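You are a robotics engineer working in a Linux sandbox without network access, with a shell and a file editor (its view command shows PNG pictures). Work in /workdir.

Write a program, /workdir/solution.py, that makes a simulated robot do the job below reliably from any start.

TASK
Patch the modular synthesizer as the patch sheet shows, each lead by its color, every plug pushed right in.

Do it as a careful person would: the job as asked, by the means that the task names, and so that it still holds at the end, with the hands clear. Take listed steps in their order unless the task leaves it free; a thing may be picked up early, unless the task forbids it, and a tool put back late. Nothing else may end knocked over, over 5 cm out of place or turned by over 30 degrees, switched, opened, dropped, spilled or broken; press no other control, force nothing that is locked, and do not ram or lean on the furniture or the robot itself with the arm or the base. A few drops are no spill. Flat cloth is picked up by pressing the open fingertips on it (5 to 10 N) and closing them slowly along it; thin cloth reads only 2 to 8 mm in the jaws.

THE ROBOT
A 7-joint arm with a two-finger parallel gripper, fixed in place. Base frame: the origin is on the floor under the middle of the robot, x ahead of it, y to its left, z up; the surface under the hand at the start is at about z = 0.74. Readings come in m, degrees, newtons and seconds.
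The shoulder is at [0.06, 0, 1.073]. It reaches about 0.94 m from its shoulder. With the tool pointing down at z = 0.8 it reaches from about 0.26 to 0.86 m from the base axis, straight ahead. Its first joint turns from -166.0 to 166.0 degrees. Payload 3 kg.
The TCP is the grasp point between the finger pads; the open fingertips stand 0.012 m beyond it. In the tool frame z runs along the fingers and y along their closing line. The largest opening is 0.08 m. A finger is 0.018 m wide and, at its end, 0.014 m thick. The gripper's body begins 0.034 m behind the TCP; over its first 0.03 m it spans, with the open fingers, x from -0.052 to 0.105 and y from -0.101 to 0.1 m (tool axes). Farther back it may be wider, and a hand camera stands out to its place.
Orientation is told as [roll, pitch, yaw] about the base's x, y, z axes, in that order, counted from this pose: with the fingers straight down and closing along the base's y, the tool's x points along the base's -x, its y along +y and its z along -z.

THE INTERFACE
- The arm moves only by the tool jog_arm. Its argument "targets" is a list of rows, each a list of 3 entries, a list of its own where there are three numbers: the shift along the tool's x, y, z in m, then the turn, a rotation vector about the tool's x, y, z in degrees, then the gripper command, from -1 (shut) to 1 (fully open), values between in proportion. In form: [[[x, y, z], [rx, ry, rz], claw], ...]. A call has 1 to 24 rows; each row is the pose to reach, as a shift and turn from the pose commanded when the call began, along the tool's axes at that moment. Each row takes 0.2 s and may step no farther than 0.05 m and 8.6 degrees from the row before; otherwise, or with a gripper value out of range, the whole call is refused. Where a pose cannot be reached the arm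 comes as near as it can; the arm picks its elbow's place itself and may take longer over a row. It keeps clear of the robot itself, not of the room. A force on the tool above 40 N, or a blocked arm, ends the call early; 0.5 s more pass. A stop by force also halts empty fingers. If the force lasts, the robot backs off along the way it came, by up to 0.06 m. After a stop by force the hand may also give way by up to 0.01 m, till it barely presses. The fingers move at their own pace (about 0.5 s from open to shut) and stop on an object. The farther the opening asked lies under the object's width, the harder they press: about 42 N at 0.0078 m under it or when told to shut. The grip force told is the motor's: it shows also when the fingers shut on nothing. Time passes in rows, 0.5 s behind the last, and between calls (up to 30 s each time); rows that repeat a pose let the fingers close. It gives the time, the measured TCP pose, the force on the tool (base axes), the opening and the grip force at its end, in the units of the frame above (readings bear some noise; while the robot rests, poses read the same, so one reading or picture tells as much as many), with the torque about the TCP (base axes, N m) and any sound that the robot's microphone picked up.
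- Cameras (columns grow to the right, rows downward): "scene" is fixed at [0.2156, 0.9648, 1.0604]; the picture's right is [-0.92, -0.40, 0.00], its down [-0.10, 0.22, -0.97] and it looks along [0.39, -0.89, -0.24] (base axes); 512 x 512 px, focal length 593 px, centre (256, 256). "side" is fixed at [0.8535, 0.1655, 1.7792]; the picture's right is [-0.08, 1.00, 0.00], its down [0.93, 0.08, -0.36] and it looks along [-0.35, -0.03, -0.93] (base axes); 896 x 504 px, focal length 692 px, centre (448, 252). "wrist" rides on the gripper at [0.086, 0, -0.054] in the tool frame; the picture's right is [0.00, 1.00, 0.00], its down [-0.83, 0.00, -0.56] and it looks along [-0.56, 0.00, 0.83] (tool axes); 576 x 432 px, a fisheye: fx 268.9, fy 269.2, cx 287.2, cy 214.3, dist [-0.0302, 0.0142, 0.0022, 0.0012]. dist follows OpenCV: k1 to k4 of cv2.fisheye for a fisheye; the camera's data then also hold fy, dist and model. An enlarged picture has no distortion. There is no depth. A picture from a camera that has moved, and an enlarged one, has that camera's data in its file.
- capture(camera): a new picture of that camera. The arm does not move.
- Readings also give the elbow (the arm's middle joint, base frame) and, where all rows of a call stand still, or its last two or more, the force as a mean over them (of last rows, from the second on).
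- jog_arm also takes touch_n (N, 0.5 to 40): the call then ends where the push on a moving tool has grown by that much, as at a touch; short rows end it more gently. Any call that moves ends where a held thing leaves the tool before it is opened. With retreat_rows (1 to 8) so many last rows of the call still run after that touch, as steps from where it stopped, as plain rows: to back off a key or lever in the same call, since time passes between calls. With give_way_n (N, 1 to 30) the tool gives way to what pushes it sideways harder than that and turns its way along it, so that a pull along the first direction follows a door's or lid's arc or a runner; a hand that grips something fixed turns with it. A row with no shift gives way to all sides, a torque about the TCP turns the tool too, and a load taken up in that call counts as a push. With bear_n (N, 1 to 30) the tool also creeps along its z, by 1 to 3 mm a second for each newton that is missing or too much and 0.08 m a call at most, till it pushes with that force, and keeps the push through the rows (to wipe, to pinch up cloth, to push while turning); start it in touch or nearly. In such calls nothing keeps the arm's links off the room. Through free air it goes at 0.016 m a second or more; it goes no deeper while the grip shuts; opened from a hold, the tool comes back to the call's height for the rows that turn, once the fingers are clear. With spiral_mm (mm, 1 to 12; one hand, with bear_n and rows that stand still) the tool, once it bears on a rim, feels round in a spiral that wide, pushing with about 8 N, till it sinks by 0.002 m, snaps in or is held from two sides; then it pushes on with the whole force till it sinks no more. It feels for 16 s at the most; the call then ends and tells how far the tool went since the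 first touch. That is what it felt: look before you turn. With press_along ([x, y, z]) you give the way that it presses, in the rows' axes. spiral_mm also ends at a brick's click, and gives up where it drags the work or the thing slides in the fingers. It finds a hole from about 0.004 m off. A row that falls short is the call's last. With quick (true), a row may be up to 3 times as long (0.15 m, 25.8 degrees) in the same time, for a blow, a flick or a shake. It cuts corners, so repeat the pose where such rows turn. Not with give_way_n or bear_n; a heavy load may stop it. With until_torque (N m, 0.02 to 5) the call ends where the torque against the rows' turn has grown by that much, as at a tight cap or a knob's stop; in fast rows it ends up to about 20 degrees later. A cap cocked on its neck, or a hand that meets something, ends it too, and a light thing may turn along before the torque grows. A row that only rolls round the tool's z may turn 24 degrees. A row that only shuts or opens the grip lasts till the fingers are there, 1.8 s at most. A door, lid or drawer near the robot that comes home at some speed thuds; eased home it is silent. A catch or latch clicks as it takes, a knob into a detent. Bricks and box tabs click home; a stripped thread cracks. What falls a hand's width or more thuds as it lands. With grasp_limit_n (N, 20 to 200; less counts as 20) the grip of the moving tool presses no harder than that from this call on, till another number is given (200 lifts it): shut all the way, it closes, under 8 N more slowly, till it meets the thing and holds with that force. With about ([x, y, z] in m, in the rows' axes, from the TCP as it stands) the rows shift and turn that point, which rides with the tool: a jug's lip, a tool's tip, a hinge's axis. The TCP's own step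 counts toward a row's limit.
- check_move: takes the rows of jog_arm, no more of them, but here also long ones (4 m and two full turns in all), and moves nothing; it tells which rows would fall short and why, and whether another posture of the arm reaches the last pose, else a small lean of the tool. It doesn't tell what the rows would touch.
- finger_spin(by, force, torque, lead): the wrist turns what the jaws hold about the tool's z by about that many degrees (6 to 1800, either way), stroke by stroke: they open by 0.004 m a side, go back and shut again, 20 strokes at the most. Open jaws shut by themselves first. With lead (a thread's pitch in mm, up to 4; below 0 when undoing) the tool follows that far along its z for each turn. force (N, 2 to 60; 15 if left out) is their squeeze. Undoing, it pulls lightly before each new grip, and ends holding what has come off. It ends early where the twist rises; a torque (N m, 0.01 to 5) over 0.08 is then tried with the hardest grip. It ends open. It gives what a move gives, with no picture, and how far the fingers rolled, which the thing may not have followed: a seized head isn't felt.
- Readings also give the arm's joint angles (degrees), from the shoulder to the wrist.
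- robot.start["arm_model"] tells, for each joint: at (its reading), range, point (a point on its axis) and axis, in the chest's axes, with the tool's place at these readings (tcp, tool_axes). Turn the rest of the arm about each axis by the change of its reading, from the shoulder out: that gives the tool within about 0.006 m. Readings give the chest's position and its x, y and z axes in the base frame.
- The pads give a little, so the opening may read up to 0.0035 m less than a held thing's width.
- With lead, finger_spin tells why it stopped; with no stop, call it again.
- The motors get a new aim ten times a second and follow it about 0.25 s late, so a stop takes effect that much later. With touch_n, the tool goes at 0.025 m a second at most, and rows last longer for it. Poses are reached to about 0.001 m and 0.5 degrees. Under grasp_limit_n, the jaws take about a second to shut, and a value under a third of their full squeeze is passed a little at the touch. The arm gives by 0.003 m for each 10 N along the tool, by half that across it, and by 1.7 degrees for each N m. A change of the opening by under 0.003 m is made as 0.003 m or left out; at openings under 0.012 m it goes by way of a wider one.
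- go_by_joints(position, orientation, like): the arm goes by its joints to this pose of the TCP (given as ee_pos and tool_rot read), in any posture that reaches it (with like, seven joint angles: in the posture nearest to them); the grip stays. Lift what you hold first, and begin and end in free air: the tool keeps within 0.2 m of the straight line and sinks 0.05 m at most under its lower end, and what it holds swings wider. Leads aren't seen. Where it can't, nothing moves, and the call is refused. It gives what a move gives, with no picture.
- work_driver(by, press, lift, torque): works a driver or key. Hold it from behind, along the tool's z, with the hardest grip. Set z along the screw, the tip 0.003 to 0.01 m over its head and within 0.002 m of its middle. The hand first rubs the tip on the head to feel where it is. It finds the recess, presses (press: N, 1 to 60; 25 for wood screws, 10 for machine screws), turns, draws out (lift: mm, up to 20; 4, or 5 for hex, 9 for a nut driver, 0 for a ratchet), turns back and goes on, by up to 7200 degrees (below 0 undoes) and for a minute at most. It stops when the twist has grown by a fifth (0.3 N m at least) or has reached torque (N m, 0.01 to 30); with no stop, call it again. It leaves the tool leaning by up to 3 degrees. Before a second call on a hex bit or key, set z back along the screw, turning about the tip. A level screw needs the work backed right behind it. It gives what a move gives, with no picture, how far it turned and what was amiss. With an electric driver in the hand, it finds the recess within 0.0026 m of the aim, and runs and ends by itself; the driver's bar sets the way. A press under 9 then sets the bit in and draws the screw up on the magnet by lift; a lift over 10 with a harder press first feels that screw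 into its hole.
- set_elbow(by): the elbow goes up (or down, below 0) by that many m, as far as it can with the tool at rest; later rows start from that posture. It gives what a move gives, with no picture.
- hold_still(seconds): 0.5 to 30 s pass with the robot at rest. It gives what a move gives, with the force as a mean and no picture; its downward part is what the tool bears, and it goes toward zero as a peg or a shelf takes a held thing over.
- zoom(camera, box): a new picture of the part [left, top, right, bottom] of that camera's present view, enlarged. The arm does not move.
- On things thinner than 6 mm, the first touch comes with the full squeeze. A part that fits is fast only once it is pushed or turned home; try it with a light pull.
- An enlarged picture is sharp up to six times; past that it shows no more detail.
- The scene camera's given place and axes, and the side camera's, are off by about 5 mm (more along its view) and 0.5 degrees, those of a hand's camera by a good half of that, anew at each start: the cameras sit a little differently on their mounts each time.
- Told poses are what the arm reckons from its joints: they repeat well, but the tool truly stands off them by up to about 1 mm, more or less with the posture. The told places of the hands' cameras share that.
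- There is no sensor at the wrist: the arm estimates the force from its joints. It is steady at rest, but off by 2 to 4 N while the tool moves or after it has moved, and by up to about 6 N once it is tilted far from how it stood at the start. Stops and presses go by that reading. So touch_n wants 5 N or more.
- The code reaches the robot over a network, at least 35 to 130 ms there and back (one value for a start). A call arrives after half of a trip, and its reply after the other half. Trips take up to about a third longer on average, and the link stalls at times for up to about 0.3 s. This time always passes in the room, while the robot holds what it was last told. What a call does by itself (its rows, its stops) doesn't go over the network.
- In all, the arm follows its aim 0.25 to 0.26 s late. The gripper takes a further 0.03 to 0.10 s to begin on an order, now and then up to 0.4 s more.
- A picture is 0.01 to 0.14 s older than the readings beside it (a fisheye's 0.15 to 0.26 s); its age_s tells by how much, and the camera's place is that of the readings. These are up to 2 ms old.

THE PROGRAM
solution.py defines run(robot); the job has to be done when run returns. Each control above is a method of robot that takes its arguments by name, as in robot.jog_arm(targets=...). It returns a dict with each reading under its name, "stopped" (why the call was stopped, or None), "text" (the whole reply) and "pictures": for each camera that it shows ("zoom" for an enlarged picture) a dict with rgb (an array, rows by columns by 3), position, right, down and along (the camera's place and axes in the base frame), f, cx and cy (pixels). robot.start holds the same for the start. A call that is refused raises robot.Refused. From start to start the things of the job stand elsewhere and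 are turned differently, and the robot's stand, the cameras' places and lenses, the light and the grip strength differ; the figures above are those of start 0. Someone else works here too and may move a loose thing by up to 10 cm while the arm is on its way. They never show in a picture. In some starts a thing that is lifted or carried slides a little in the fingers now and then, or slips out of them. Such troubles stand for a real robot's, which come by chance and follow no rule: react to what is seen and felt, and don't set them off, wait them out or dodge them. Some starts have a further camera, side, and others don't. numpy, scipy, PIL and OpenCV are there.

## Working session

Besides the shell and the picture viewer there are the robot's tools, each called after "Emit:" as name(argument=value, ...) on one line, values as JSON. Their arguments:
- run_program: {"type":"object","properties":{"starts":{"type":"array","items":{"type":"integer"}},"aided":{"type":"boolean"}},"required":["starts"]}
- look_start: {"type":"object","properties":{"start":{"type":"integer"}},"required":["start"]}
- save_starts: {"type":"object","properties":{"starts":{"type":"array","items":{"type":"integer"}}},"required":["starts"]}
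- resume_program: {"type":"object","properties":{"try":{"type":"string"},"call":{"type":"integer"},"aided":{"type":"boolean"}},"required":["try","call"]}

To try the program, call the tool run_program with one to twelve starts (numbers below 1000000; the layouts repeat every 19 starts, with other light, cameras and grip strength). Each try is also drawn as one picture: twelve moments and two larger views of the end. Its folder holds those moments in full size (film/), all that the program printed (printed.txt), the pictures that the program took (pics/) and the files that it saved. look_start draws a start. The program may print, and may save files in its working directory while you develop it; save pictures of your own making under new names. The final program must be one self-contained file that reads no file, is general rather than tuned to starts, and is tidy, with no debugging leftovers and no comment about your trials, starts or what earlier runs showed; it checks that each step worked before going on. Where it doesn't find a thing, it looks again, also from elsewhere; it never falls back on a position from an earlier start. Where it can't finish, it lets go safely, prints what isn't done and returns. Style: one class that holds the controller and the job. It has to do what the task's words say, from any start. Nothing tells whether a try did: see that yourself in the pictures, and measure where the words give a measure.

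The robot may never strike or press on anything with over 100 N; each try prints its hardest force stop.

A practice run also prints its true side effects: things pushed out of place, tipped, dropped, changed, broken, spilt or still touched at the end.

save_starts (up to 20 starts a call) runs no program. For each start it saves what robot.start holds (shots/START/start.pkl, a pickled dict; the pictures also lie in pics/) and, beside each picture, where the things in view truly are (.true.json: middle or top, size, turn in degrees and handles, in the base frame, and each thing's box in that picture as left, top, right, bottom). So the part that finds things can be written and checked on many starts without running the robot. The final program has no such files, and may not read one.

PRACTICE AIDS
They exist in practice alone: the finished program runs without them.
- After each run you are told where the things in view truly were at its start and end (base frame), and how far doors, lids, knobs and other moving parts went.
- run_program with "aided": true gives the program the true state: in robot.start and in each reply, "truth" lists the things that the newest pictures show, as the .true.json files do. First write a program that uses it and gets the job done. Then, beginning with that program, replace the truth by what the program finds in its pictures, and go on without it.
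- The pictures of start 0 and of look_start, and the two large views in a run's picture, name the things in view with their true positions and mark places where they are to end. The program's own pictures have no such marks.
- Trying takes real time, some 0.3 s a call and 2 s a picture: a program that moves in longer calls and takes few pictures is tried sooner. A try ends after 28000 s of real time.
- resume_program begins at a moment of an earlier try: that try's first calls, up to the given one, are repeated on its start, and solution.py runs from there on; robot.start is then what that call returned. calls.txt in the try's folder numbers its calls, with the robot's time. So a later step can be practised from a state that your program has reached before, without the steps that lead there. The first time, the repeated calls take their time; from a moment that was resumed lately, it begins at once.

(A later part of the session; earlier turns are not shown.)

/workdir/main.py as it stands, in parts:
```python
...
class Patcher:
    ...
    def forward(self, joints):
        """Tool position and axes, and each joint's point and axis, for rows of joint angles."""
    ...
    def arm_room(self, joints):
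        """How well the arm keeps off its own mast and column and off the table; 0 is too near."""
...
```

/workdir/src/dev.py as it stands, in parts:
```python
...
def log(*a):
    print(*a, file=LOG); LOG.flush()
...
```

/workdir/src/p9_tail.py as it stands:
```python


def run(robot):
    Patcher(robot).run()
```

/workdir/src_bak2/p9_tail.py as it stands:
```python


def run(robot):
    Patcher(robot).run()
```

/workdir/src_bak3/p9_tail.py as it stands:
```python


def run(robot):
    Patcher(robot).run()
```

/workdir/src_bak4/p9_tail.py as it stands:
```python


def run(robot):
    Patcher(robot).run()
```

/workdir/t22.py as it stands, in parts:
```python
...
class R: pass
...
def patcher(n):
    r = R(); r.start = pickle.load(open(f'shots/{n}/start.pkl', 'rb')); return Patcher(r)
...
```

```bash
cd /workdir; cat > t34.py <<'EOF'
from t22 import *
import glob,re
s=patcher(0)
ref=[];acc=[]
for f in glob.glob('runs/0[23][0-9]_*/log.txt'):
    if f[5:8]<'026': continue
    last=None
    for l in open(f):
        if 'go_by_joints REFUSED' in l and '[[' in l:
            v=eval(l[l.index('[['):]); ref.append((f[5:16],last,np.array(v[2])))
        m=re.search(r'\] (go_|jog) .* q(\[.*?\])',l)
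        if m:
            last=np.array(eval(m[2]))
            if m[1]=='go_': acc.append(last)
def feat(q):
    q=np.radians(np.atleast_2d(q)); p,R,pts,_=s.forward(q)
    hand=p[:,None]+s.HAND@R.transpose(0,2,1)
    col=np.linalg.norm(hand[...,:2]-[0.06,0],axis=2).min(1)
    return np.c_[s.arm_room(q)/6,np.degrees(q[:,3]),np.degrees(q[:,5]),col,np.linalg.norm(pts[:,4,:2]-[0.06,0],axis=1),np.linalg.norm(pts[:,4]-pts[:,0],axis=1),pts[:,3,2],np.linalg.norm(pts[:,3,:2]-s.MAST,axis=1)]
np.set_printoptions(suppress=True,linewidth=200,precision=3)
print('room q4 q6 handcol wristcol wristsh elbowz elbowmast')
for f,a,b in ref: print(f,a,np.round(b).astype(int),feat(b)[0], '| from',feat(a)[0][[0,1,3]])
F=feat(np.array(acc)); print(len(F)); print(np.percentile(F,[0,0.1,1,5,50,95,99,99.9,100],axis=0))
EOF
python3 t34.py
```

```text
room q4 q6 handcol wristcol wristsh elbowz elbowmast
032_start32 [ 77  -4 -32 160  23   1 -30] [ 108   29  -60  141  143   30 -129] [  0.111 141.     29.75    0.321   0.393   0.394   1.329   0.231] | from [  0.142 160.      0.314]
032_start24 [-42  59 118 150 -40  84  52] [-46  61 104 162 -82  59  65] [  0.126 162.14   59.35    0.248   0.276   0.28    1.244   0.554] | from [  0.162 150.      0.233]
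032_start24 [-48  54 106 162 -78  52  64] [ -37   68   77  161 -147   55   93] [  0.128 160.92   55.29    0.238   0.278   0.287   1.176   0.582] | from [  0.126 162.      0.25 ]
032_start24 [ -48   57   92  167 -135   48   96] [ -50   57   96  168 -132   48   94] [  0.098 167.74   47.53    0.208   0.248   0.248   1.251   0.551] | from [  0.102 167.      0.21 ]
032_start24 [ 35 -40  59 168  48  49  -8] [ 35 -39  61 166  51  49  34] [  0.025 165.86   49.36    0.215   0.254   0.259   1.344   0.212] | from [  0.033 168.      0.201]
032_start24 [ 74  -6   1 132   0  54  14] [ 35 -39  61 166  51  49  34] [  0.025 165.86   49.36    0.215   0.254   0.259   1.344   0.212] | from [  0.141 132.      0.385]
032_start24 [ 71  -6   0 132   0  54  24] [ 35 -39  61 166  51  49  34] [  0.025 165.86   49.36    0.215   0.254   0.259   1.344   0.212] | from [  0.146 132.      0.389]
032_start24 [-53  70 118 152 -45  94  42] [-57  78 100 164 -86  68  45] [  0.115 164.31   68.48    0.234   0.265   0.268   1.154   0.594] | from [  0.149 152.      0.208]
032_start24 [-71  40 114 167 -63  32  35] [ -53   85   69  160 -146   47   58] [  0.099 159.75   47.18    0.234   0.274   0.293   1.069   0.605] | from [  0.1   167.      0.233]
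032_start24 [ -62   76   82  167 -133   42   58] [-65  61  99 165 -93  51  38] [  0.111 165.37   51.22    0.242   0.261   0.262   1.239   0.557] | from [  0.099 167.      0.206]
032_start24 [ 25 -42  56 161  62  36 -43] [ -5 -42  52 160  66  48 -78] [ -0.015 159.64   47.86    0.272   0.272   0.294   1.343   0.105] | from [  0.015 161.      0.268]
027_start0/ [ 26 -48 -51 149 -61  69 -71] [  57  -92 -103  167 -125   87  -94] [  0.072 166.53   87.42    0.236   0.249   0.255   1.042   0.493] | from [  0.15  149.      0.293]
027_start0/ [ 15 -47 -50 149 -61  69 -89] [  57  -92 -103  167 -125   87  -94] [  0.072 166.53   87.42    0.236   0.249   0.255   1.042   0.493] | from [  0.142 149.      0.304]
027_start0/ [ 13 -47 -50 149 -61  69 -94] [  57  -92 -103  167 -125   87  -94] [  0.072 166.53   87.42    0.236   0.249   0.255   1.042   0.493] | from [  0.139 149.      0.306]
026_start12 [ 92  -5 -62 154   5   6 -18] [ 100   39  -62  137  150   38 -126] [  0.12  137.43   38.16    0.348   0.41    0.413   1.293   0.26 ] | from [  0.174 154.      0.351]
026_start12 [ 68  -9 -35 156 -13  16   6] [ 108   35  -65  141  147   29 -121] [  0.11  141.23   28.78    0.315   0.391   0.393   1.311   0.232] | from [  0.162 156.      0.326]
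032_start22 [ 72  -9 -13 158   2  15  -5] [ 127   31  -62  141  144   30 -126] [  0.042 141.32   29.91    0.318   0.391   0.393   1.323   0.162] | from [  0.151 158.      0.316]
032_start22 [ 52 -10   1 160   2  15  -3] [ 127   35  -63  140  150   26 -121] [  0.038 140.17   25.65    0.314   0.397   0.399   1.31    0.158] | from [  0.14  160.      0.304]
032_start22 [ -43   38   63  153 -118   26  -96] [ -82   19  105  163  -79   12 -122] [  0.127 162.56   12.27    0.254   0.278   0.277   1.379   0.393] | from [  0.139 153.      0.258]
032_start22 [  54   -8  -27  167  -51   -1 -142] [ -97   28   99  163 -121    2 -108] [  0.127 162.56    2.29    0.199   0.277   0.277   1.359   0.424] | from [  0.102 167.      0.254]
032_start22 [   7   -7   -1  174  -61  -25 -157] [-105   42   86  160 -142   -7 -117] [  0.132 159.95   -6.69    0.18    0.291   0.292   1.304   0.468] | from [  0.06  174.      0.199]
032_start22 [  53   -8  -26  168  -49   -2 -143] [ -43   38   63  153 -118   26  -96] [  0.137 153.2    25.7     0.256   0.318   0.329   1.298   0.512] | from [  0.096 168.      0.25 ]
026_start8/ [ 65 -18  -2 148   6  52   2] [ 86  -2 -16 152  63   2 -58] [  0.148 152.44    2.42    0.324   0.333   0.334   1.391   0.268] | from [  0.158 148.      0.299]
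032_start20 [-106   83   87  169 -137   70   82] [-103   89  120  165 -103   81   72] [  0.08  164.6    80.85    0.224   0.23    0.266   1.122   0.538] | from [  0.09  169.      0.223]
032_start20 [-135   75   83  166 -134   42   61] [-136   59   98  164  -94   50   42] [  0.12  163.75   50.28    0.249   0.27    0.271   1.246   0.423] | from [  0.105 166.      0.211]
026_start13 [ 92  -4 -38 160  24   1 -26] [ 113   27  -57  140  143   29 -131] [  0.094 140.35   28.65    0.323   0.397   0.398   1.334   0.214] | from [  0.142 160.      0.312]
026_start13 [ 84  -4 -42 160   7   0 -13] [ 116   38  -66  141  143   33 -117] [  0.08  141.13   32.98    0.324   0.391   0.394   1.299   0.2  ] | from [  0.142 160.      0.317]
026_start13 [ 134   17  -80  144  147   15 -132] [ 164   29 -108  150  114   18  -92] [  0.01  149.91   17.71    0.288   0.339   0.347   1.362   0.13 ] | from [  0.088 144.      0.29 ]
026_start13 [ 134   17  -80  144  147   15 -132] [ 164   29 -108  150  114   18  -92] [  0.01  149.91   17.71    0.288   0.339   0.347   1.362   0.13 ] | from [  0.088 144.      0.29 ]
026_start13 [ 134   17  -80  144  147   15 -132] [ 164   29 -108  150  114   18  -92] [  0.01  149.91   17.71    0.288   0.339   0.347   1.362   0.13 ] | from [  0.088 144.      0.29 ]
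026_start13 [ 134   17  -80  144  147   15 -132] [ 164   29 -108  150  114   18  -92] [  0.01  149.91   17.71    0.288   0.339   0.347   1.362   0.13 ] | from [  0.088 144.      0.29 ]
026_start13 [ 134   17  -80  144  147   15 -132] [ 164   29 -108  150  114   18  -92] [  0.01  149.91   17.71    0.288   0.339   0.347   1.362   0.13 ] | from [  0.088 144.      0.29 ]
026_start13 [ 134   17  -80  144  147   15 -132] [ 164   29 -108  150  114   18  -92] [  0.01  149.91   17.71    0.288   0.339   0.347   1.362   0.13 ] | from [  0.088 144.      0.29 ]
026_start18 [ 43 -12  12 161  12  16 -14] [ 130   31  -65  144  151   27 -127] [  0.037 144.08   27.21    0.294   0.377   0.378   1.326   0.157] | from [  0.134 161.      0.296]
026_start18 [ -40   88   92  154  -96   73 -152] [ -38   92   97  162  -94   85 -128] [  0.105 162.25   84.77    0.26    0.277   0.279   1.075   0.6  ] | from [  0.117 154.      0.31 ]
026_start18 [ -50   41  108  164  -69   38 -135] [ -31   91  105  167  -86   92 -102] [  0.093 167.21   91.87    0.232   0.243   0.251   1.089   0.595] | from [  0.118 164.      0.26 ]
026_start18 [ -54   45  125  170  -59   47 -115] [ -28   90   88  161 -101   87 -104] [  0.102 161.17   86.87    0.275   0.285   0.285   1.072   0.591] | from [  0.078 170.      0.233]
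027_start13 [101 -39 -66 164 -47  48  79] [113 -90 -56 165 -51 114  22] [  0.058 165.4   114.1     0.136   0.219   0.261   1.118   0.595] | from [  0.116 164.      0.242]
027_start13 [ 71 -47 -25 149 -23  83  33] [113 -90 -56 165 -51 114  22] [  0.058 165.4   114.1     0.136   0.219   0.261   1.118   0.595] | from [  0.095 149.      0.202]
027_start13 [ 70 -47 -26 149 -24  84  23] [113 -90 -56 165 -51 114  22] [  0.058 165.4   114.1     0.136   0.219   0.261   1.118   0.595] | from [  0.097 149.      0.203]
026_start14 [ 93 -36 -33 158 -30  58  57] [132 -71 -66 168 -78  74  80] [  0.084 167.89   73.63    0.213   0.234   0.247   1.205   0.576] | from [  0.118 158.      0.25 ]
026_start14 [127 -68 -43 159 -53  80  70] [132 -71 -66 168 -78  74  80] [  0.084 167.89   73.63    0.213   0.234   0.247   1.205   0.576] | from [  0.073 159.      0.212]
026_start14 [128 -68 -43 159 -53  79  71] [132 -71 -66 168 -78  74  80] [  0.084 167.89   73.63    0.213   0.234   0.247   1.205   0.576] | from [  0.073 159.      0.215]
026_start14 [ 120  -64  -89  165 -134   50   88] [ 111  -64  -71  166 -113   48   79] [  0.101 166.02   48.24    0.223   0.251   0.258   1.238   0.555] | from [  0.114 165.      0.225]
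026_start14 [-47  21  59 159 -62  22  -4] [-38  17  61 165 -66  18  26] [  0.107 164.61   17.65    0.198   0.257   0.266   1.362   0.418] | from [  0.14  159.      0.253]
026_start14 [-26  12  51 166 -56  12  19] [-22  16  59 166 -68  14  59] [  0.095 166.46   14.38    0.183   0.245   0.255   1.366   0.394] | from [  0.099 166.      0.2  ]
026_start14 [-60  86  97 158 -56  98  69] [-80  92 106 168 -61 110  47] [  0.055 167.77  109.94    0.122   0.239   0.248   1.082   0.586] | from [  0.102 158.      0.182]
026_start14 [-86  77 111 170 -55  96  39] [-72  91  89 162 -76 104  47] [  0.098 161.9   104.48    0.166   0.281   0.281   1.068   0.596] | from [  0.054 170.      0.119]
026_start14 [  -6  -22   42  160 -139  -24  -78] [ -50   11   83  167 -104    9  -66] [  0.1   166.73    9.49    0.193   0.25    0.254   1.382   0.368] | from [  0.077 160.      0.17 ]
026_start14 [-81  40 113 162 -32  89  12] [-79  79 104 166 -72  84  41] [  0.104 165.57   84.45    0.184   0.254   0.261   1.155   0.578] | from [  0.038 162.      0.149]
026_start14 [-84  39 113 162 -32  89  24] [-79  79 104 166 -72  84  41] [  0.104 165.57   84.45    0.184   0.254   0.261   1.155   0.578] | from [  0.037 162.      0.144]
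026_start14 [-56  57 123 154 -35  81  54] [-56  51 110 164 -77  52  72] [  0.112 164.35   51.51    0.239   0.263   0.267   1.295   0.518] | from [  0.137 154.      0.214]
026_start14 [-65  37 119 166 -67  38  67] [ -35   59   80  162 -142   61  108] [  0.124 162.23   61.14    0.236   0.274   0.279   1.221   0.561] | from [  0.104 166.      0.235]
026_start14 [ -49   92   81  173 -144   84   82] [ -39   98  123  167 -105   97   76] [  0.06  167.26   96.77    0.207   0.21    0.251   1.075   0.602] | from [  0.066 173.      0.208]
026_start14 [-33  81  90 153 -79  80 105] [ -46   84   97  162 -100   79   85] [  0.129 162.06   78.83    0.264   0.279   0.28    1.117   0.601] | from [  0.152 153.      0.273]
026_start14 [-50  58 100 162 -91  55  87] [ -63   84   93  167 -124   57   61] [  0.103 166.8    57.04    0.224   0.253   0.254   1.111   0.6  ] | from [  0.129 162.      0.261]
026_start14 [ -79   59   88  168 -137   28   71] [ -96   51  114  171 -107   17   58] [  0.078 170.65   16.53    0.181   0.228   0.232   1.297   0.485] | from [  0.095 168.      0.183]
032_start29 [132  48 -57 112 -38   7  97] [133  36 -58 113 -41  15  91] [  0.006 112.57   15.17    0.543   0.526   0.529   1.304   0.126] | from [ -0.001 112.      0.543]
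027_start12 [ 54  -8 -20 157  -6  16   2] [ 100   28  -58  140  152   24 -132] [  0.129 139.72   23.88    0.313   0.4     0.401   1.332   0.258] | from [  0.157 157.      0.319]
032_start19 [ 68  -2 -58 157  24   1 -26] [  78   37  -64  139  141   32 -119] [  0.169 139.46   32.46    0.334   0.4     0.402   1.304   0.341] | from [  0.159 157.      0.328]
032_start19 [ -76   10   75  168  -36   23 -168] [ -96   70   80  162  -86   75 -139] [  0.124 162.14   75.14    0.236   0.274   0.28    1.168   0.549] | from [  0.091 168.      0.235]
026_start16 [ -71   69   90  163 -133   59   89] [ -77   70  107  164 -115   60   81] [  0.114 163.67   59.62    0.245   0.264   0.271   1.204   0.565] | from [  0.125 163.      0.248]
026_start16 [-69  73 115 150 -48  96  63] [-75  74 104 163 -88  76  73] [  0.12  162.87   75.91    0.241   0.27    0.276   1.178   0.576] | from [  0.161 150.      0.221]
026_start16 [-86  46 112 164 -74  48  69] [ -69   73   78  164 -146   70   98] [  0.111 164.12   69.67    0.234   0.261   0.269   1.148   0.589] | from [  0.115 164.      0.241]
026_start16 [ -80   94   81  174 -144   86   81] [ -69   99  123  167 -106   99   77] [  0.058 167.46   98.85    0.206   0.208   0.25    1.069   0.596] | from [  0.061 174.      0.205]
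026_start16 [ -57   82   98  159 -102   86   99] [ -63   79   98  166 -132   84   96] [  0.107 165.9    84.22    0.249   0.257   0.259   1.143   0.594] | from [  0.145 159.      0.281]
032_start23 [  85  -94  -98  169 -144   93   89] [  89  -98  -75  168 -123  101   86] [  0.082 168.47  100.71    0.234   0.234   0.244   1.052   0.569] | from [  0.069 169.      0.236]
032_start23 [-11  18  43 149 102  -6 -41] [ -9 -14  39 163  53  18  14] [  0.123 163.03   18.15    0.275   0.274   0.275   1.395   0.243] | from [  0.171 149.      0.274]
8062
[[ -0.003  24.    -33.      0.077   0.195   0.213   1.053   0.117]
 [  0.012  52.061 -31.939   0.108   0.219   0.241   1.081   0.132]
 [  0.033  69.    -24.      0.157   0.241   0.25    1.114   0.156]
 [  0.063  92.      5.      0.213   0.265   0.275   1.181   0.191]
 [  0.16  136.     49.      0.367   0.402   0.42    1.357   0.338]
 [  0.244 163.    106.      0.55    0.595   0.607   1.396   0.561]
 [  0.268 167.39  126.      0.62    0.665   0.671   1.398   0.593]
 [  0.278 169.    138.939   0.679   0.694   0.702   1.399   0.603]
 [  0.288 174.    147.      0.697   0.708   0.719   1.399   0.604]]
```

```bash
cd /workdir; ls; ls src; wc -l src/*; cat mk.sh; ls runs | tail -5
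```

```text
__pycache__
ba.py
ba0.pkl
base.py
e1.py
e10.py
e11.py
e12.py
e13.py
e14.py
e15.py
e2.py
e3.py
e4.py
e5.py
e6.py
e7.py
e8.py
e9.py
ed.py
fnd.py
kin.py
kin_body.py
lay.py
lg.sh
lg2.sh
lk.py
main.py
mk.sh
mkres.py
montage.py
off.py
pf.sh
pics
runs
shots
solution.py
src
src_bak1
src_bak2
src_bak3
src_bak4
start0
synths.pkl
t1.py
t10.py
t11.py
t12.py
t13.py
t14.py
t15.py
t16.py
t17.py
t18.out
t18.py
t19.py
t19b.py
t2.py
t20.py
t21.py
t22.py
t23.py
t24.py
t25.py
t26.py
t27.py
t28.py
t29.py
t3.py
t30.py
t31.py
t32.py
t33.py
t34.py
t4.py
t5.py
t6.py
t7.py
t8.py
t9.py
view
dev.py
p0_head.py
p1_arm.py
p2_cam.py
p3_synth.py
p4_plug.py
p5_hand.py
p6_insert.py
p7_job.py
p9_tail.py
x0.py
x1.py
x2.py
x3.py
x4.py
x5.py
x6.py
x7.py
x8.py
x9.py
    84 src/dev.py
   185 src/p0_head.py
   206 src/p1_arm.py
    89 src/p2_cam.py
   239 src/p3_synth.py
   237 src/p4_plug.py
   241 src/p5_hand.py
   185 src/p6_insert.py
   213 src/p7_job.py
     4 src/p9_tail.py
     1 src/x0.py
    14 src/x1.py
    11 src/x2.py
    31 src/x3.py
    14 src/x4.py
    12 src/x5.py
    33 src/x6.py
    25 src/x7.py
    16 src/x8.py
    26 src/x9.py
  1866 total
#!/bin/bash
# mk.sh            -> clean solution;  mk.sh x.py -> solution with dev harness and x.py
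cd /workdir/src
cat p[0-8]_*.py | sed -e :a -e '/^\n*$/{$d;N;ba' -e '}' > ../main.py; cat p9_tail.py >> ../main.py
if [ $# -gt 0 ]; then cat ../main.py dev.py "$@" > ../solution.py; else cp ../main.py ../solution.py; fi
python3 -m py_compile ../solution.py
032_start28
032_start29
032_start32
032_start34
033_start32
```

```bash
cd /workdir; cp -r src src_bak5; ./mk.sh x0.py; cat src/p0_head.py src/p1_arm.py
```

```text
"""Patches a modular synthesizer as its patch sheet shows.

Lengths are in metres and angles in radians. The panel frame has its origin in the middle of the
front panel, u toward the back of the case, v to its left and h up. A plug's pose is the middle
of its barrel's front face and the unit axis from there to the tail.
"""
import collections
import contextlib
import itertools

import cv2
import numpy as np
from scipy import ndimage
from scipy.optimize import least_squares, minimize
from scipy.spatial.transform import Rotation


class Patcher:
    """The controller and the job."""

    UP = np.array([0.0, 0.0, 1.0])
    TOOL_DOWN = np.diag([-1.0, 1.0, -1.0])
    TABLE_Z = 0.74

    CASE_HALF = np.array([0.074, 0.205])
    CASE_HEIGHT = 0.047
    FRONT_FOOT = (-0.05, 0.17)
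    CHEEK = 0.1975
    MODULE_WIDTH = 0.076
    JACKS = {
        "SEQUENCER PITCH": (0.0, 0.171), "SEQUENCER CLOCK": (-0.04, 0.171),
        "SEQUENCER GATE": (-0.04, 0.133), "OSCILLATOR PITCH": (0.0, 0.095),
        "OSCILLATOR RAMP": (0.0, 0.057), "OSCILLATOR PULSE": (-0.04, 0.057),
        "ENVELOPE GATE": (-0.04, 0.019), "ENVELOPE OUT": (-0.04, -0.019),
        "FILTER IN": (0.0, -0.057), "FILTER CUTOFF": (-0.04, -0.057),
        "FILTER OUT": (0.0, -0.095), "AMPLIFIER IN": (0.0, -0.133),
        "AMPLIFIER LEVEL": (-0.04, -0.133), "AMPLIFIER OUT": (-0.04, -0.171),
    }

    HUES = {"red": 2, "yellow": 46, "green": 129, "blue": 224, "purple": 269}

    DIAGRAM_SCALE = 1.05
    DIAGRAM_HEIGHT = 0.13
    SHEET_LEAN = np.radians(30)
    SHEET_BOX = ((-0.2, -0.215, -0.1), (0.105, 0.215, 0.0))

    # A plug's outline as (distance behind the barrel's front face, radius).
    PROFILE = np.array([(s, 6.0) for s in (1.5, 3, 4.5, 6, 10, 14, 18, 21, 23)]
                       + [(25, 5.55), (26, 5.1), (27, 4.65), (29.5, 3.43), (31.5, 3.21), (33.5, 2.99),
                          (35.5, 2.77)]) / 1000
    BARREL = 0.006
    PIN = 0.014
    TAIL = 0.037
    LEAD = 0.41     # a lead's length without its pins
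    HOLD = 0.017    # how far behind the front face the pads take the barrel
    OVER = 0.065    # how high over a grasp the hand takes its last look
    HANG = 0.345    # how high a plug has to be held for the rest of its lead to hang free
    LEANING = 0.47  # the tilt of a plug that stands on its pin, held up by the arch of its cable
    GAP = 0.023     # the opening with which the fingers pass a plug

    # Points on the hull of the hand and wrist, without the fingers, in the tool frame.
    HAND = np.array(
        [(x, y, z) for x, z in ((-0.02, -0.034), (0.0, -0.034), (0.02, -0.034), (-0.024, -0.06), (0.024, -0.06),
                                (-0.03, -0.09), (0.03, -0.09)) for y in np.linspace(-0.1, 0.1, 26)]
        + [(x, y, z) for x, z in ((-0.052, -0.043), (-0.052, -0.066), (-0.052, -0.09), (0.05, -0.065),
                                  (0.074, -0.062), (0.098, -0.046), (0.111, -0.066))
           for y in (-0.017, 0.0, 0.017)]
        + [(r * np.cos(a), r * np.sin(a), z) for r, z in ((0.044, -0.107), (0.055, -0.15), (0.06, -0.21))
           for a in np.arange(8) * np.pi / 4])
    MAST = np.array([-0.16, 0.17])

    class Trouble(Exception):
        """A step that did not work."""

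    class Snag(Trouble):
        """A lead that is held fast."""

    def __init__(self, robot):
        self.robot = robot
        self.state = robot.start
        self.opening = robot.start["opening"]
        self.lens = dict(robot.start["pictures"]["wrist"], screws=np.zeros((7, 6)))
        self.errors = np.zeros(13)  # of the wrist camera's place and axes, in its own axes, and of the joint angles
        self.calibrated = False
        self.white = np.ones(3)     # the colour of grey things in the wrist camera
        self.case = None            # x, y, z and heading of the panel frame
        self.sheet = None           # origin and axes of the diagram on the sheet
        self.edge = None            # outward normal and offset of the table's front edge
        self.seated = {}            # jack name -> colour of the plug in it
        self.firm = set()           # the jacks whose plugs have snapped in or borne the hardest push
        self.sure = set()           # the jacks whose plugs have also been seen to be right in
        self.case_home = None       # the panel frame before a lead was got out from under the case
        self.last_seen = {}         # colour -> where its loose plugs lay
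        self.overview = None        # the last wide picture of loose plugs
        self.pulls = collections.Counter()      # colour -> tries to get its lead from under the case
        self.shifts = collections.Counter()     # colour -> how often its second plug was laid anew
        self.snags = collections.Counter()      # colour -> how often its lead did not come along
        self.barred = collections.deque(maxlen=4)   # postures that the arm could not get to
        self.trail = []             # the poses and postures through which the held plug has come

        model = robot.start["arm_model"]
        chest = np.array(robot.start["chest axes"]).T
        origin = np.array(robot.start["chest position"])
        self.joint_zero = np.radians(model["at"])
        self.joint_range = np.radians(model["range"])
        self.joint_points = np.array(model["point"]) @ chest.T + origin
        self.joint_axes = self.unit(np.array(model["axis"]) @ chest.T)
        self.tool_zero = (chest @ model["tcp"] + origin, chest @ np.array(model["tool_axes"]).T)
        self.random = np.random.default_rng(0)
        self.seeds = self.random.uniform(*self.joint_range.T, (200, 7))
        self.seeds[:, 1:3] = self.seeds[:, 1:3] * 0.5 + (0.5, 0)

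    # ------------------------------------------------------------------ geometry

    @staticmethod
    def unit(vectors):
        return vectors / np.maximum(np.linalg.norm(vectors, axis=-1, keepdims=True), 1e-12)

    @staticmethod
    def level(heading):
        """The level unit vector with that heading."""
        return np.array([np.cos(heading), np.sin(heading), 0.0])

    @classmethod
    def attitude(cls, heading, pitch=0.0, roll=0.0):
        """Tool axes; a positive pitch leans the wrist toward the heading, away from the camera."""
        return Rotation.from_euler("xyz", [roll, pitch, heading]).as_matrix() @ cls.TOOL_DOWN

    @staticmethod
    def between(first, last, step, turn):
        """Evenly spaced poses after the first one, up to the last."""
        shift = last[0] - first[0]
        spin = Rotation.from_matrix(first[1].T @ last[1]).as_rotvec()
        count = int(np.ceil(max(np.linalg.norm(shift) / step, np.linalg.norm(spin) / turn, 1e-6)))
        return [(first[0] + shift * k / count, first[1] @ Rotation.from_rotvec(spin * k / count).as_matrix())
                for k in range(1, count + 1)]

    def panel_axes(self, case=None):
        heading = (self.case if case is None else case)[3]
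        return np.array([self.level(heading), self.level(heading + np.pi / 2), self.UP])

    def from_panel(self, u, v, h=0.0, case=None):
        case = self.case if case is None else case
        return case[:3] + np.stack(np.broadcast_arrays(u, v, h), -1) @ self.panel_axes(case)

    def to_panel(self, points):
        return (points - self.case[:3]) @ self.panel_axes().T

    @staticmethod
    def box_distance(points, low, high):
        outside = np.maximum(np.subtract(low, points), np.subtract(points, high))
        return np.linalg.norm(np.maximum(outside, 0), axis=-1) + np.minimum(outside.max(-1), 0)

    def case_distance(self, points):
        """Level distance of points from the case."""
        return self.box_distance(self.to_panel(points)[..., :2], -self.CASE_HALF, self.CASE_HALF)

    def clearance(self, points, loops=False):
        """Distance of points from the case, its knobs, the seated plugs and the sheet.

        With loops, the room that the patched leads take up counts too.
        """
        if self.case is None:
            return points[..., 2] - (self.TABLE_Z + 0.2)
        local = self.to_panel(points)
        boxes = [((*-self.CASE_HALF, -1), (*self.CASE_HALF, 0.003)), ((0.025, -0.19, -1), (0.045, 0.19, 0.014))]
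        for u, v in map(self.JACKS.get, self.seated):
            boxes.append(((u, v - 0.01, -1), (0.15, v + 0.01, 0.08)) if loops else
                         ((u - 0.005, v - 0.005, -1), (u + 0.005, v + 0.005, 0.04)))
        gaps = [self.box_distance(local, *box) for box in boxes]
        if self.sheet is None:
            gaps.append(self.box_distance(local, (0.15, -0.4, -1), (1, 0.4, 0.25)))
        else:
            gaps.append(self.box_distance((points - self.sheet[0]) @ self.sheet[1].T, *self.SHEET_BOX))
        return np.min(gaps, axis=0)

    def hand_clearance(self, position, axes, loops=False):
        """Least distance of the hand from the things; the fingertips alone may be at a top."""
        fingers = [(x, side * (self.GAP / 2 + width), z) for x in (-0.009, 0.009) for side in (-1, 1)
                   for width, z in ((0.0, 0.012), (0.014, 0.012), (0.019, -0.015))]
        points = np.asarray(position)[..., None, :] + np.r_[self.HAND, fingers] @ np.swapaxes(axes, -1, -2)
        points[..., len(self.HAND):, 2] += 0.005
        over_table = points[..., 2].min(-1) - self.TABLE_Z
        return np.minimum(self.clearance(points, loops).min(-1), over_table)

    # ------------------------------------------------------------------ arm postures

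    def forward(self, joints):
        """Tool position and axes, and each joint's point and axis, for rows of joint angles."""
        turn = np.tile(np.eye(3), (len(joints), 1, 1))
        shift = np.zeros((len(joints), 3))
        points, axes = [], []
        for point, axis, angle in zip(self.joint_points, self.joint_axes, (joints - self.joint_zero).T):
            points.append(turn @ point + shift)
            axes.append(turn @ axis)
            skew = np.cross(np.eye(3), axis)
            angle = angle[:, None, None]
            turn = turn @ (np.eye(3) + np.sin(angle) * skew + (1 - np.cos(angle)) * (skew @ skew))
            shift = points[-1] - turn @ point
        return turn @ self.tool_zero[0] + shift, turn @ self.tool_zero[1], np.stack(points, 1), np.stack(axes, 1)

    def tool_pose(self, joints):
        position, axes, _, _ = self.forward(joints[None])
        return position[0], axes[0]

    def screws(self, joints):
        """For each joint, the turn and the shift that it gives the tool per radian."""
        _, _, points, axes = self.forward(joints[None])
        return np.c_[axes[0], np.cross(points[0], axes[0])]

    @staticmethod
    def corrected(position, axes, screw):
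        """A pose after a small turn and shift."""
        turn = Rotation.from_rotvec(screw[:3]).as_matrix()
        return turn @ position + screw[3:], turn @ axes

    def joint_room(self, joints):
        return np.minimum(joints - self.joint_range[:, 0], self.joint_range[:, 1] - joints)

    def inverse(self, joints, pose, rounds):
        """Postures near the given ones that reach a pose, and how far each is from its limits."""
        for _ in range(rounds):
            position, axes, points, lines = self.forward(joints)
            spin = Rotation.from_matrix(pose[1] @ axes.transpose(0, 2, 1)).as_rotvec()
            error = np.c_[pose[0] - position, 0.3 * spin]
            if np.abs(error).max() < 1e-4:
                break
            jacobian = np.concatenate([np.cross(lines, position[:, None] - points), 0.3 * lines], 2)
            weighted = jacobian * np.clip(self.joint_room(joints) / 0.6, 0.05, 1)[..., None]
            gram = jacobian.transpose(0, 2, 1) @ weighted + 5e-5 * np.eye(6)
            step = (weighted @ np.linalg.solve(gram, error[..., None]))[..., 0]
            step /= np.maximum(1, np.abs(step).max(1, keepdims=True) / 0.5)
            joints = np.clip(joints + step, *self.joint_range.T)
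        reached = np.linalg.norm(error, axis=1) < 0.002
        return joints, np.where(reached, np.minimum(self.joint_room(joints).min(1), self.arm_room(joints)), -1)

    def arm_room(self, joints):
        """How well the arm keeps off its own mast and column and off the table; 0 is too near."""
        position, _, points, _ = self.forward(joints)
        shoulder, elbow, wrist, flange = (points[:, k] for k in (0, 3, 4, 6))
        links = np.stack([(shoulder + elbow) / 2, elbow, 0.7 * elbow + 0.3 * wrist, 0.3 * elbow + 0.7 * wrist], 1)
        hand = np.stack([wrist, flange, position], 1)
        mast = np.linalg.norm(np.concatenate([links, hand], 1)[..., :2] - self.MAST, axis=2).min(1)
        column = np.linalg.norm(hand[..., :2] - shoulder[:, None, :2], axis=2).min(1)
        return 6 * np.min([mast - 0.12, column - 0.15, elbow[:, 2] - 0.97, wrist[:, 2] - self.TABLE_Z - 0.11], 0)

    def plan(self, poses, from_here=False):
        """Joint angles for a run of poses, and their least room; None where the arm cannot do it."""
        joints = self.joints[None] if from_here else np.r_[[self.joints], self.seeds]
        course, room, last = [], np.inf, self.pose if from_here else None
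        for pose in poses:
            for part in self.between(last, pose, 0.06, 0.3) if last else [pose]:
                joints, free = self.inverse(joints, part, 8 if last else 30)
                room = np.minimum(room, free)
                keep = room > 0.03
                for barred in self.barred:
                    keep &= np.abs(joints - barred).max(1) > 0.3
                if not keep.any():
                    return None, 0.0
                joints, room, course = joints[keep], room[keep], [rows[keep] for rows in course]
            course.append(joints)
            last = pose
        twist = np.maximum(np.abs(course)[..., 2].max(0) - 1.2, 0)
        change = np.linalg.norm(course[0] - self.joints, axis=1)
        best = np.argmax(np.minimum(room, 0.35) - 0.04 * change - 0.4 * twist)
        return [rows[best] for rows in course], room[best]

    # ------------------------------------------------------------------ moving

    @property
    def joints(self):
        return np.radians(self.state["joint angles"])

    @property
    def pose(self):
        turn = Rotation.from_euler("xyz", self.state["tool_rot"], degrees=True).as_matrix()
        return self.corrected(self.state["ee_pos"], turn @ self.TOOL_DOWN, self.errors[6:] @ self.screws(self.joints))

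    def follow(self, poses, **options):
        """Moves through poses that lie near one another; tells whether the move ran to its end."""
        position, axes = self.pose
        claw = float(np.clip(self.opening / 0.04 - 1, -1, 1))
        rows = [[((p - position) @ axes).tolist(), Rotation.from_matrix(axes.T @ r).as_rotvec(True).tolist(), claw]
                for p, r in poses]
        self.state = self.robot.jog_arm(targets=rows, **options)
        return not self.state["stopped"]

    def jog(self, position=None, axes=None, step=0.03, rest=0, **options):
        """Moves in a straight line; tells whether the move ran to its end."""
        here = self.pose
        goal = (here[0] if position is None else position, here[1] if axes is None else axes)
        poses = self.between(here, goal, step, 0.13) + [goal] * rest
        if not self.follow(poses[:24], **options):
            return False
        return len(poses) <= 24 or self.jog(*goal, step=step, rest=min(rest, 2), **options)

    def set_opening(self, opening):
        self.opening = opening
        self.jog(rest=2)

    def swing(self, pose, joints):
        """One move by joints."""
        position, axes = self.corrected(*pose, -self.errors[6:] @ self.screws(joints))
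        angles = Rotation.from_matrix(axes @ self.TOOL_DOWN).as_euler("xyz", degrees=True)
        self.state = self.robot.go_by_joints(position=position.tolist(), orientation=angles.tolist(),
                                             like=np.degrees(joints).tolist())
        if self.state["stopped"] or np.linalg.norm(self.pose[0] - pose[0]) > 0.01:
            raise self.Trouble(f"a move fell short: {self.state['stopped']}")

    def way_is_clear(self, postures):
        """Whether moves by joints through these postures keep off the things and the robot."""
        way = np.concatenate([np.linspace(a, b, 2 + int(15 * np.abs(b - a).max()))
                              for a, b in zip(postures, postures[1:])])
        position, axes, points, _ = self.forward(way)
        from_ends = np.linalg.norm(position[:, None, :2] - position[[0, -1], :2], axis=2)

        def keeps(room, enough, growth):
            """Less than enough room will do only near an end of the way that has as little."""
            at_ends = np.minimum(0.7 * room[[0, -1]], room[[0, -1]] - 0.01)
            return np.all(room > np.minimum((at_ends + growth * from_ends).min(1), enough))

        return bool(keeps(self.arm_room(way) + 0.1, 0, 0) and keeps(position[:, 2] - self.TABLE_Z, 0.1, 0.3)
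                    and points[:, 4:, 2].max() < 1.42 and self.clearance(points[:, 4:]).min() > 0.06
                    and keeps(self.hand_clearance(position, axes, loops=True), 0.05, 0.3))

    def raised(self, joints, height):
        """The posture that has the tool above its place, at that height over the table if it can."""
        position, axes = self.tool_pose(joints)
        if position[2] > self.TABLE_Z + height - 0.01:
            return joints
        return self.inverse(joints[None], (np.r_[position[:2], self.TABLE_Z + height], axes), 15)[0][0]

    def ways_to(self, joints, plain):
        """Runs of postures from the present one to another: plain ones if wanted, then random detours."""
        bearing = np.arctan2(*(self.pose[0] + self.tool_pose(joints)[0])[1::-1])
        home = np.array([bearing, -0.1, 0, 2.3, 0, 0.95, (self.joints[6] + joints[6]) / 2])
        limits = (self.joint_range + (0.15, -0.15)).T
        detours = [[np.clip(home + self.random.normal(0, spread, 7), *limits)] for spread in np.linspace(0, 0.7, 30)]
        for via, parts, height in itertools.product([[]] * plain + detours, (1, 3), (0.0, 0.18, 0.26, 0.34)):
            corners = [self.joints, *via, joints]
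            stops = [stop for pair in zip(corners, corners[1:]) for stop in np.linspace(*pair, parts + 1)[:-1]]
            yield [self.joints, *(self.raised(stop, height) for stop in stops + [joints]), joints]

    def travel(self, pose, joints):
        """Takes the empty hand to a pose and posture, over the things that are in the way."""
        for plain in (True, False, False):
            stops = next(filter(self.way_is_clear, self.ways_to(joints, plain)), None)
            if stops:
                with contextlib.suppress(self.robot.Refused):
                    for first, last in zip(stops, stops[1:]):
                        parts = int(np.ceil(np.abs(last - first).max() / 1.3 - 0.01))
                        for part in np.linspace(first, last, parts + 1)[1:]:
                            self.swing(pose if np.allclose(part, joints) else self.tool_pose(part), part)
                    return
            if not self.unfold() and not stops:
                break
        self.barred.append(joints)
        raise self.Trouble("there was no clear way for the arm")

    def unfold(self):
        """Takes the hand up and away from the robot if the arm is cramped; tells whether it did."""
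        position, axes = self.pose
        goal = position + 0.06 * (self.UP + self.unit(position * (1, 1, 0)))
        cramped = self.joint_room(self.joints)[3] < 0.25 or self.arm_room(self.joints[None])[0] < 0.03
        return bool(cramped and self.hand_clearance(goal, axes) > 0.01 and self.jog(goal))

    def glide(self, pose, joints):
        """One short move by joints or, where that is refused, in a straight line."""
        try:
            self.swing(pose, joints)
        except self.robot.Refused:
            if not self.jog(*pose) or np.linalg.norm(self.pose[0] - pose[0]) > 0.01:
                raise self.Trouble("the arm could not follow the way") from None

    def carry(self, poses, course, most=None):
        """Takes the held plug through planned poses; if the pull may grow by so much at most, it goes slowly."""
        unloaded = np.array(self.state["wrist_force"])
        for pose, joints in zip(poses, course):
            self.trail.append((self.pose, self.joints))
            if most:
                self.jog(*pose, touch_n=most + 5)
                pull = np.linalg.norm(self.state["wrist_force"] - unloaded)
                if "force" in (self.state["stopped"] or "") or pull > most:
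                    raise self.Snag("the lead did not come along")
            if np.linalg.norm(self.pose[0] - pose[0]) > 0.005 or np.abs(self.joints - joints).max() > 0.1:
                self.glide(pose, joints)
            if self.state["opening"] < 0.001:
                raise self.Trouble("the lead slipped out of the fingers")
            if np.linalg.norm(self.state["wrist_force"]) > 18:
                raise self.Snag("the lead caught on something")
```

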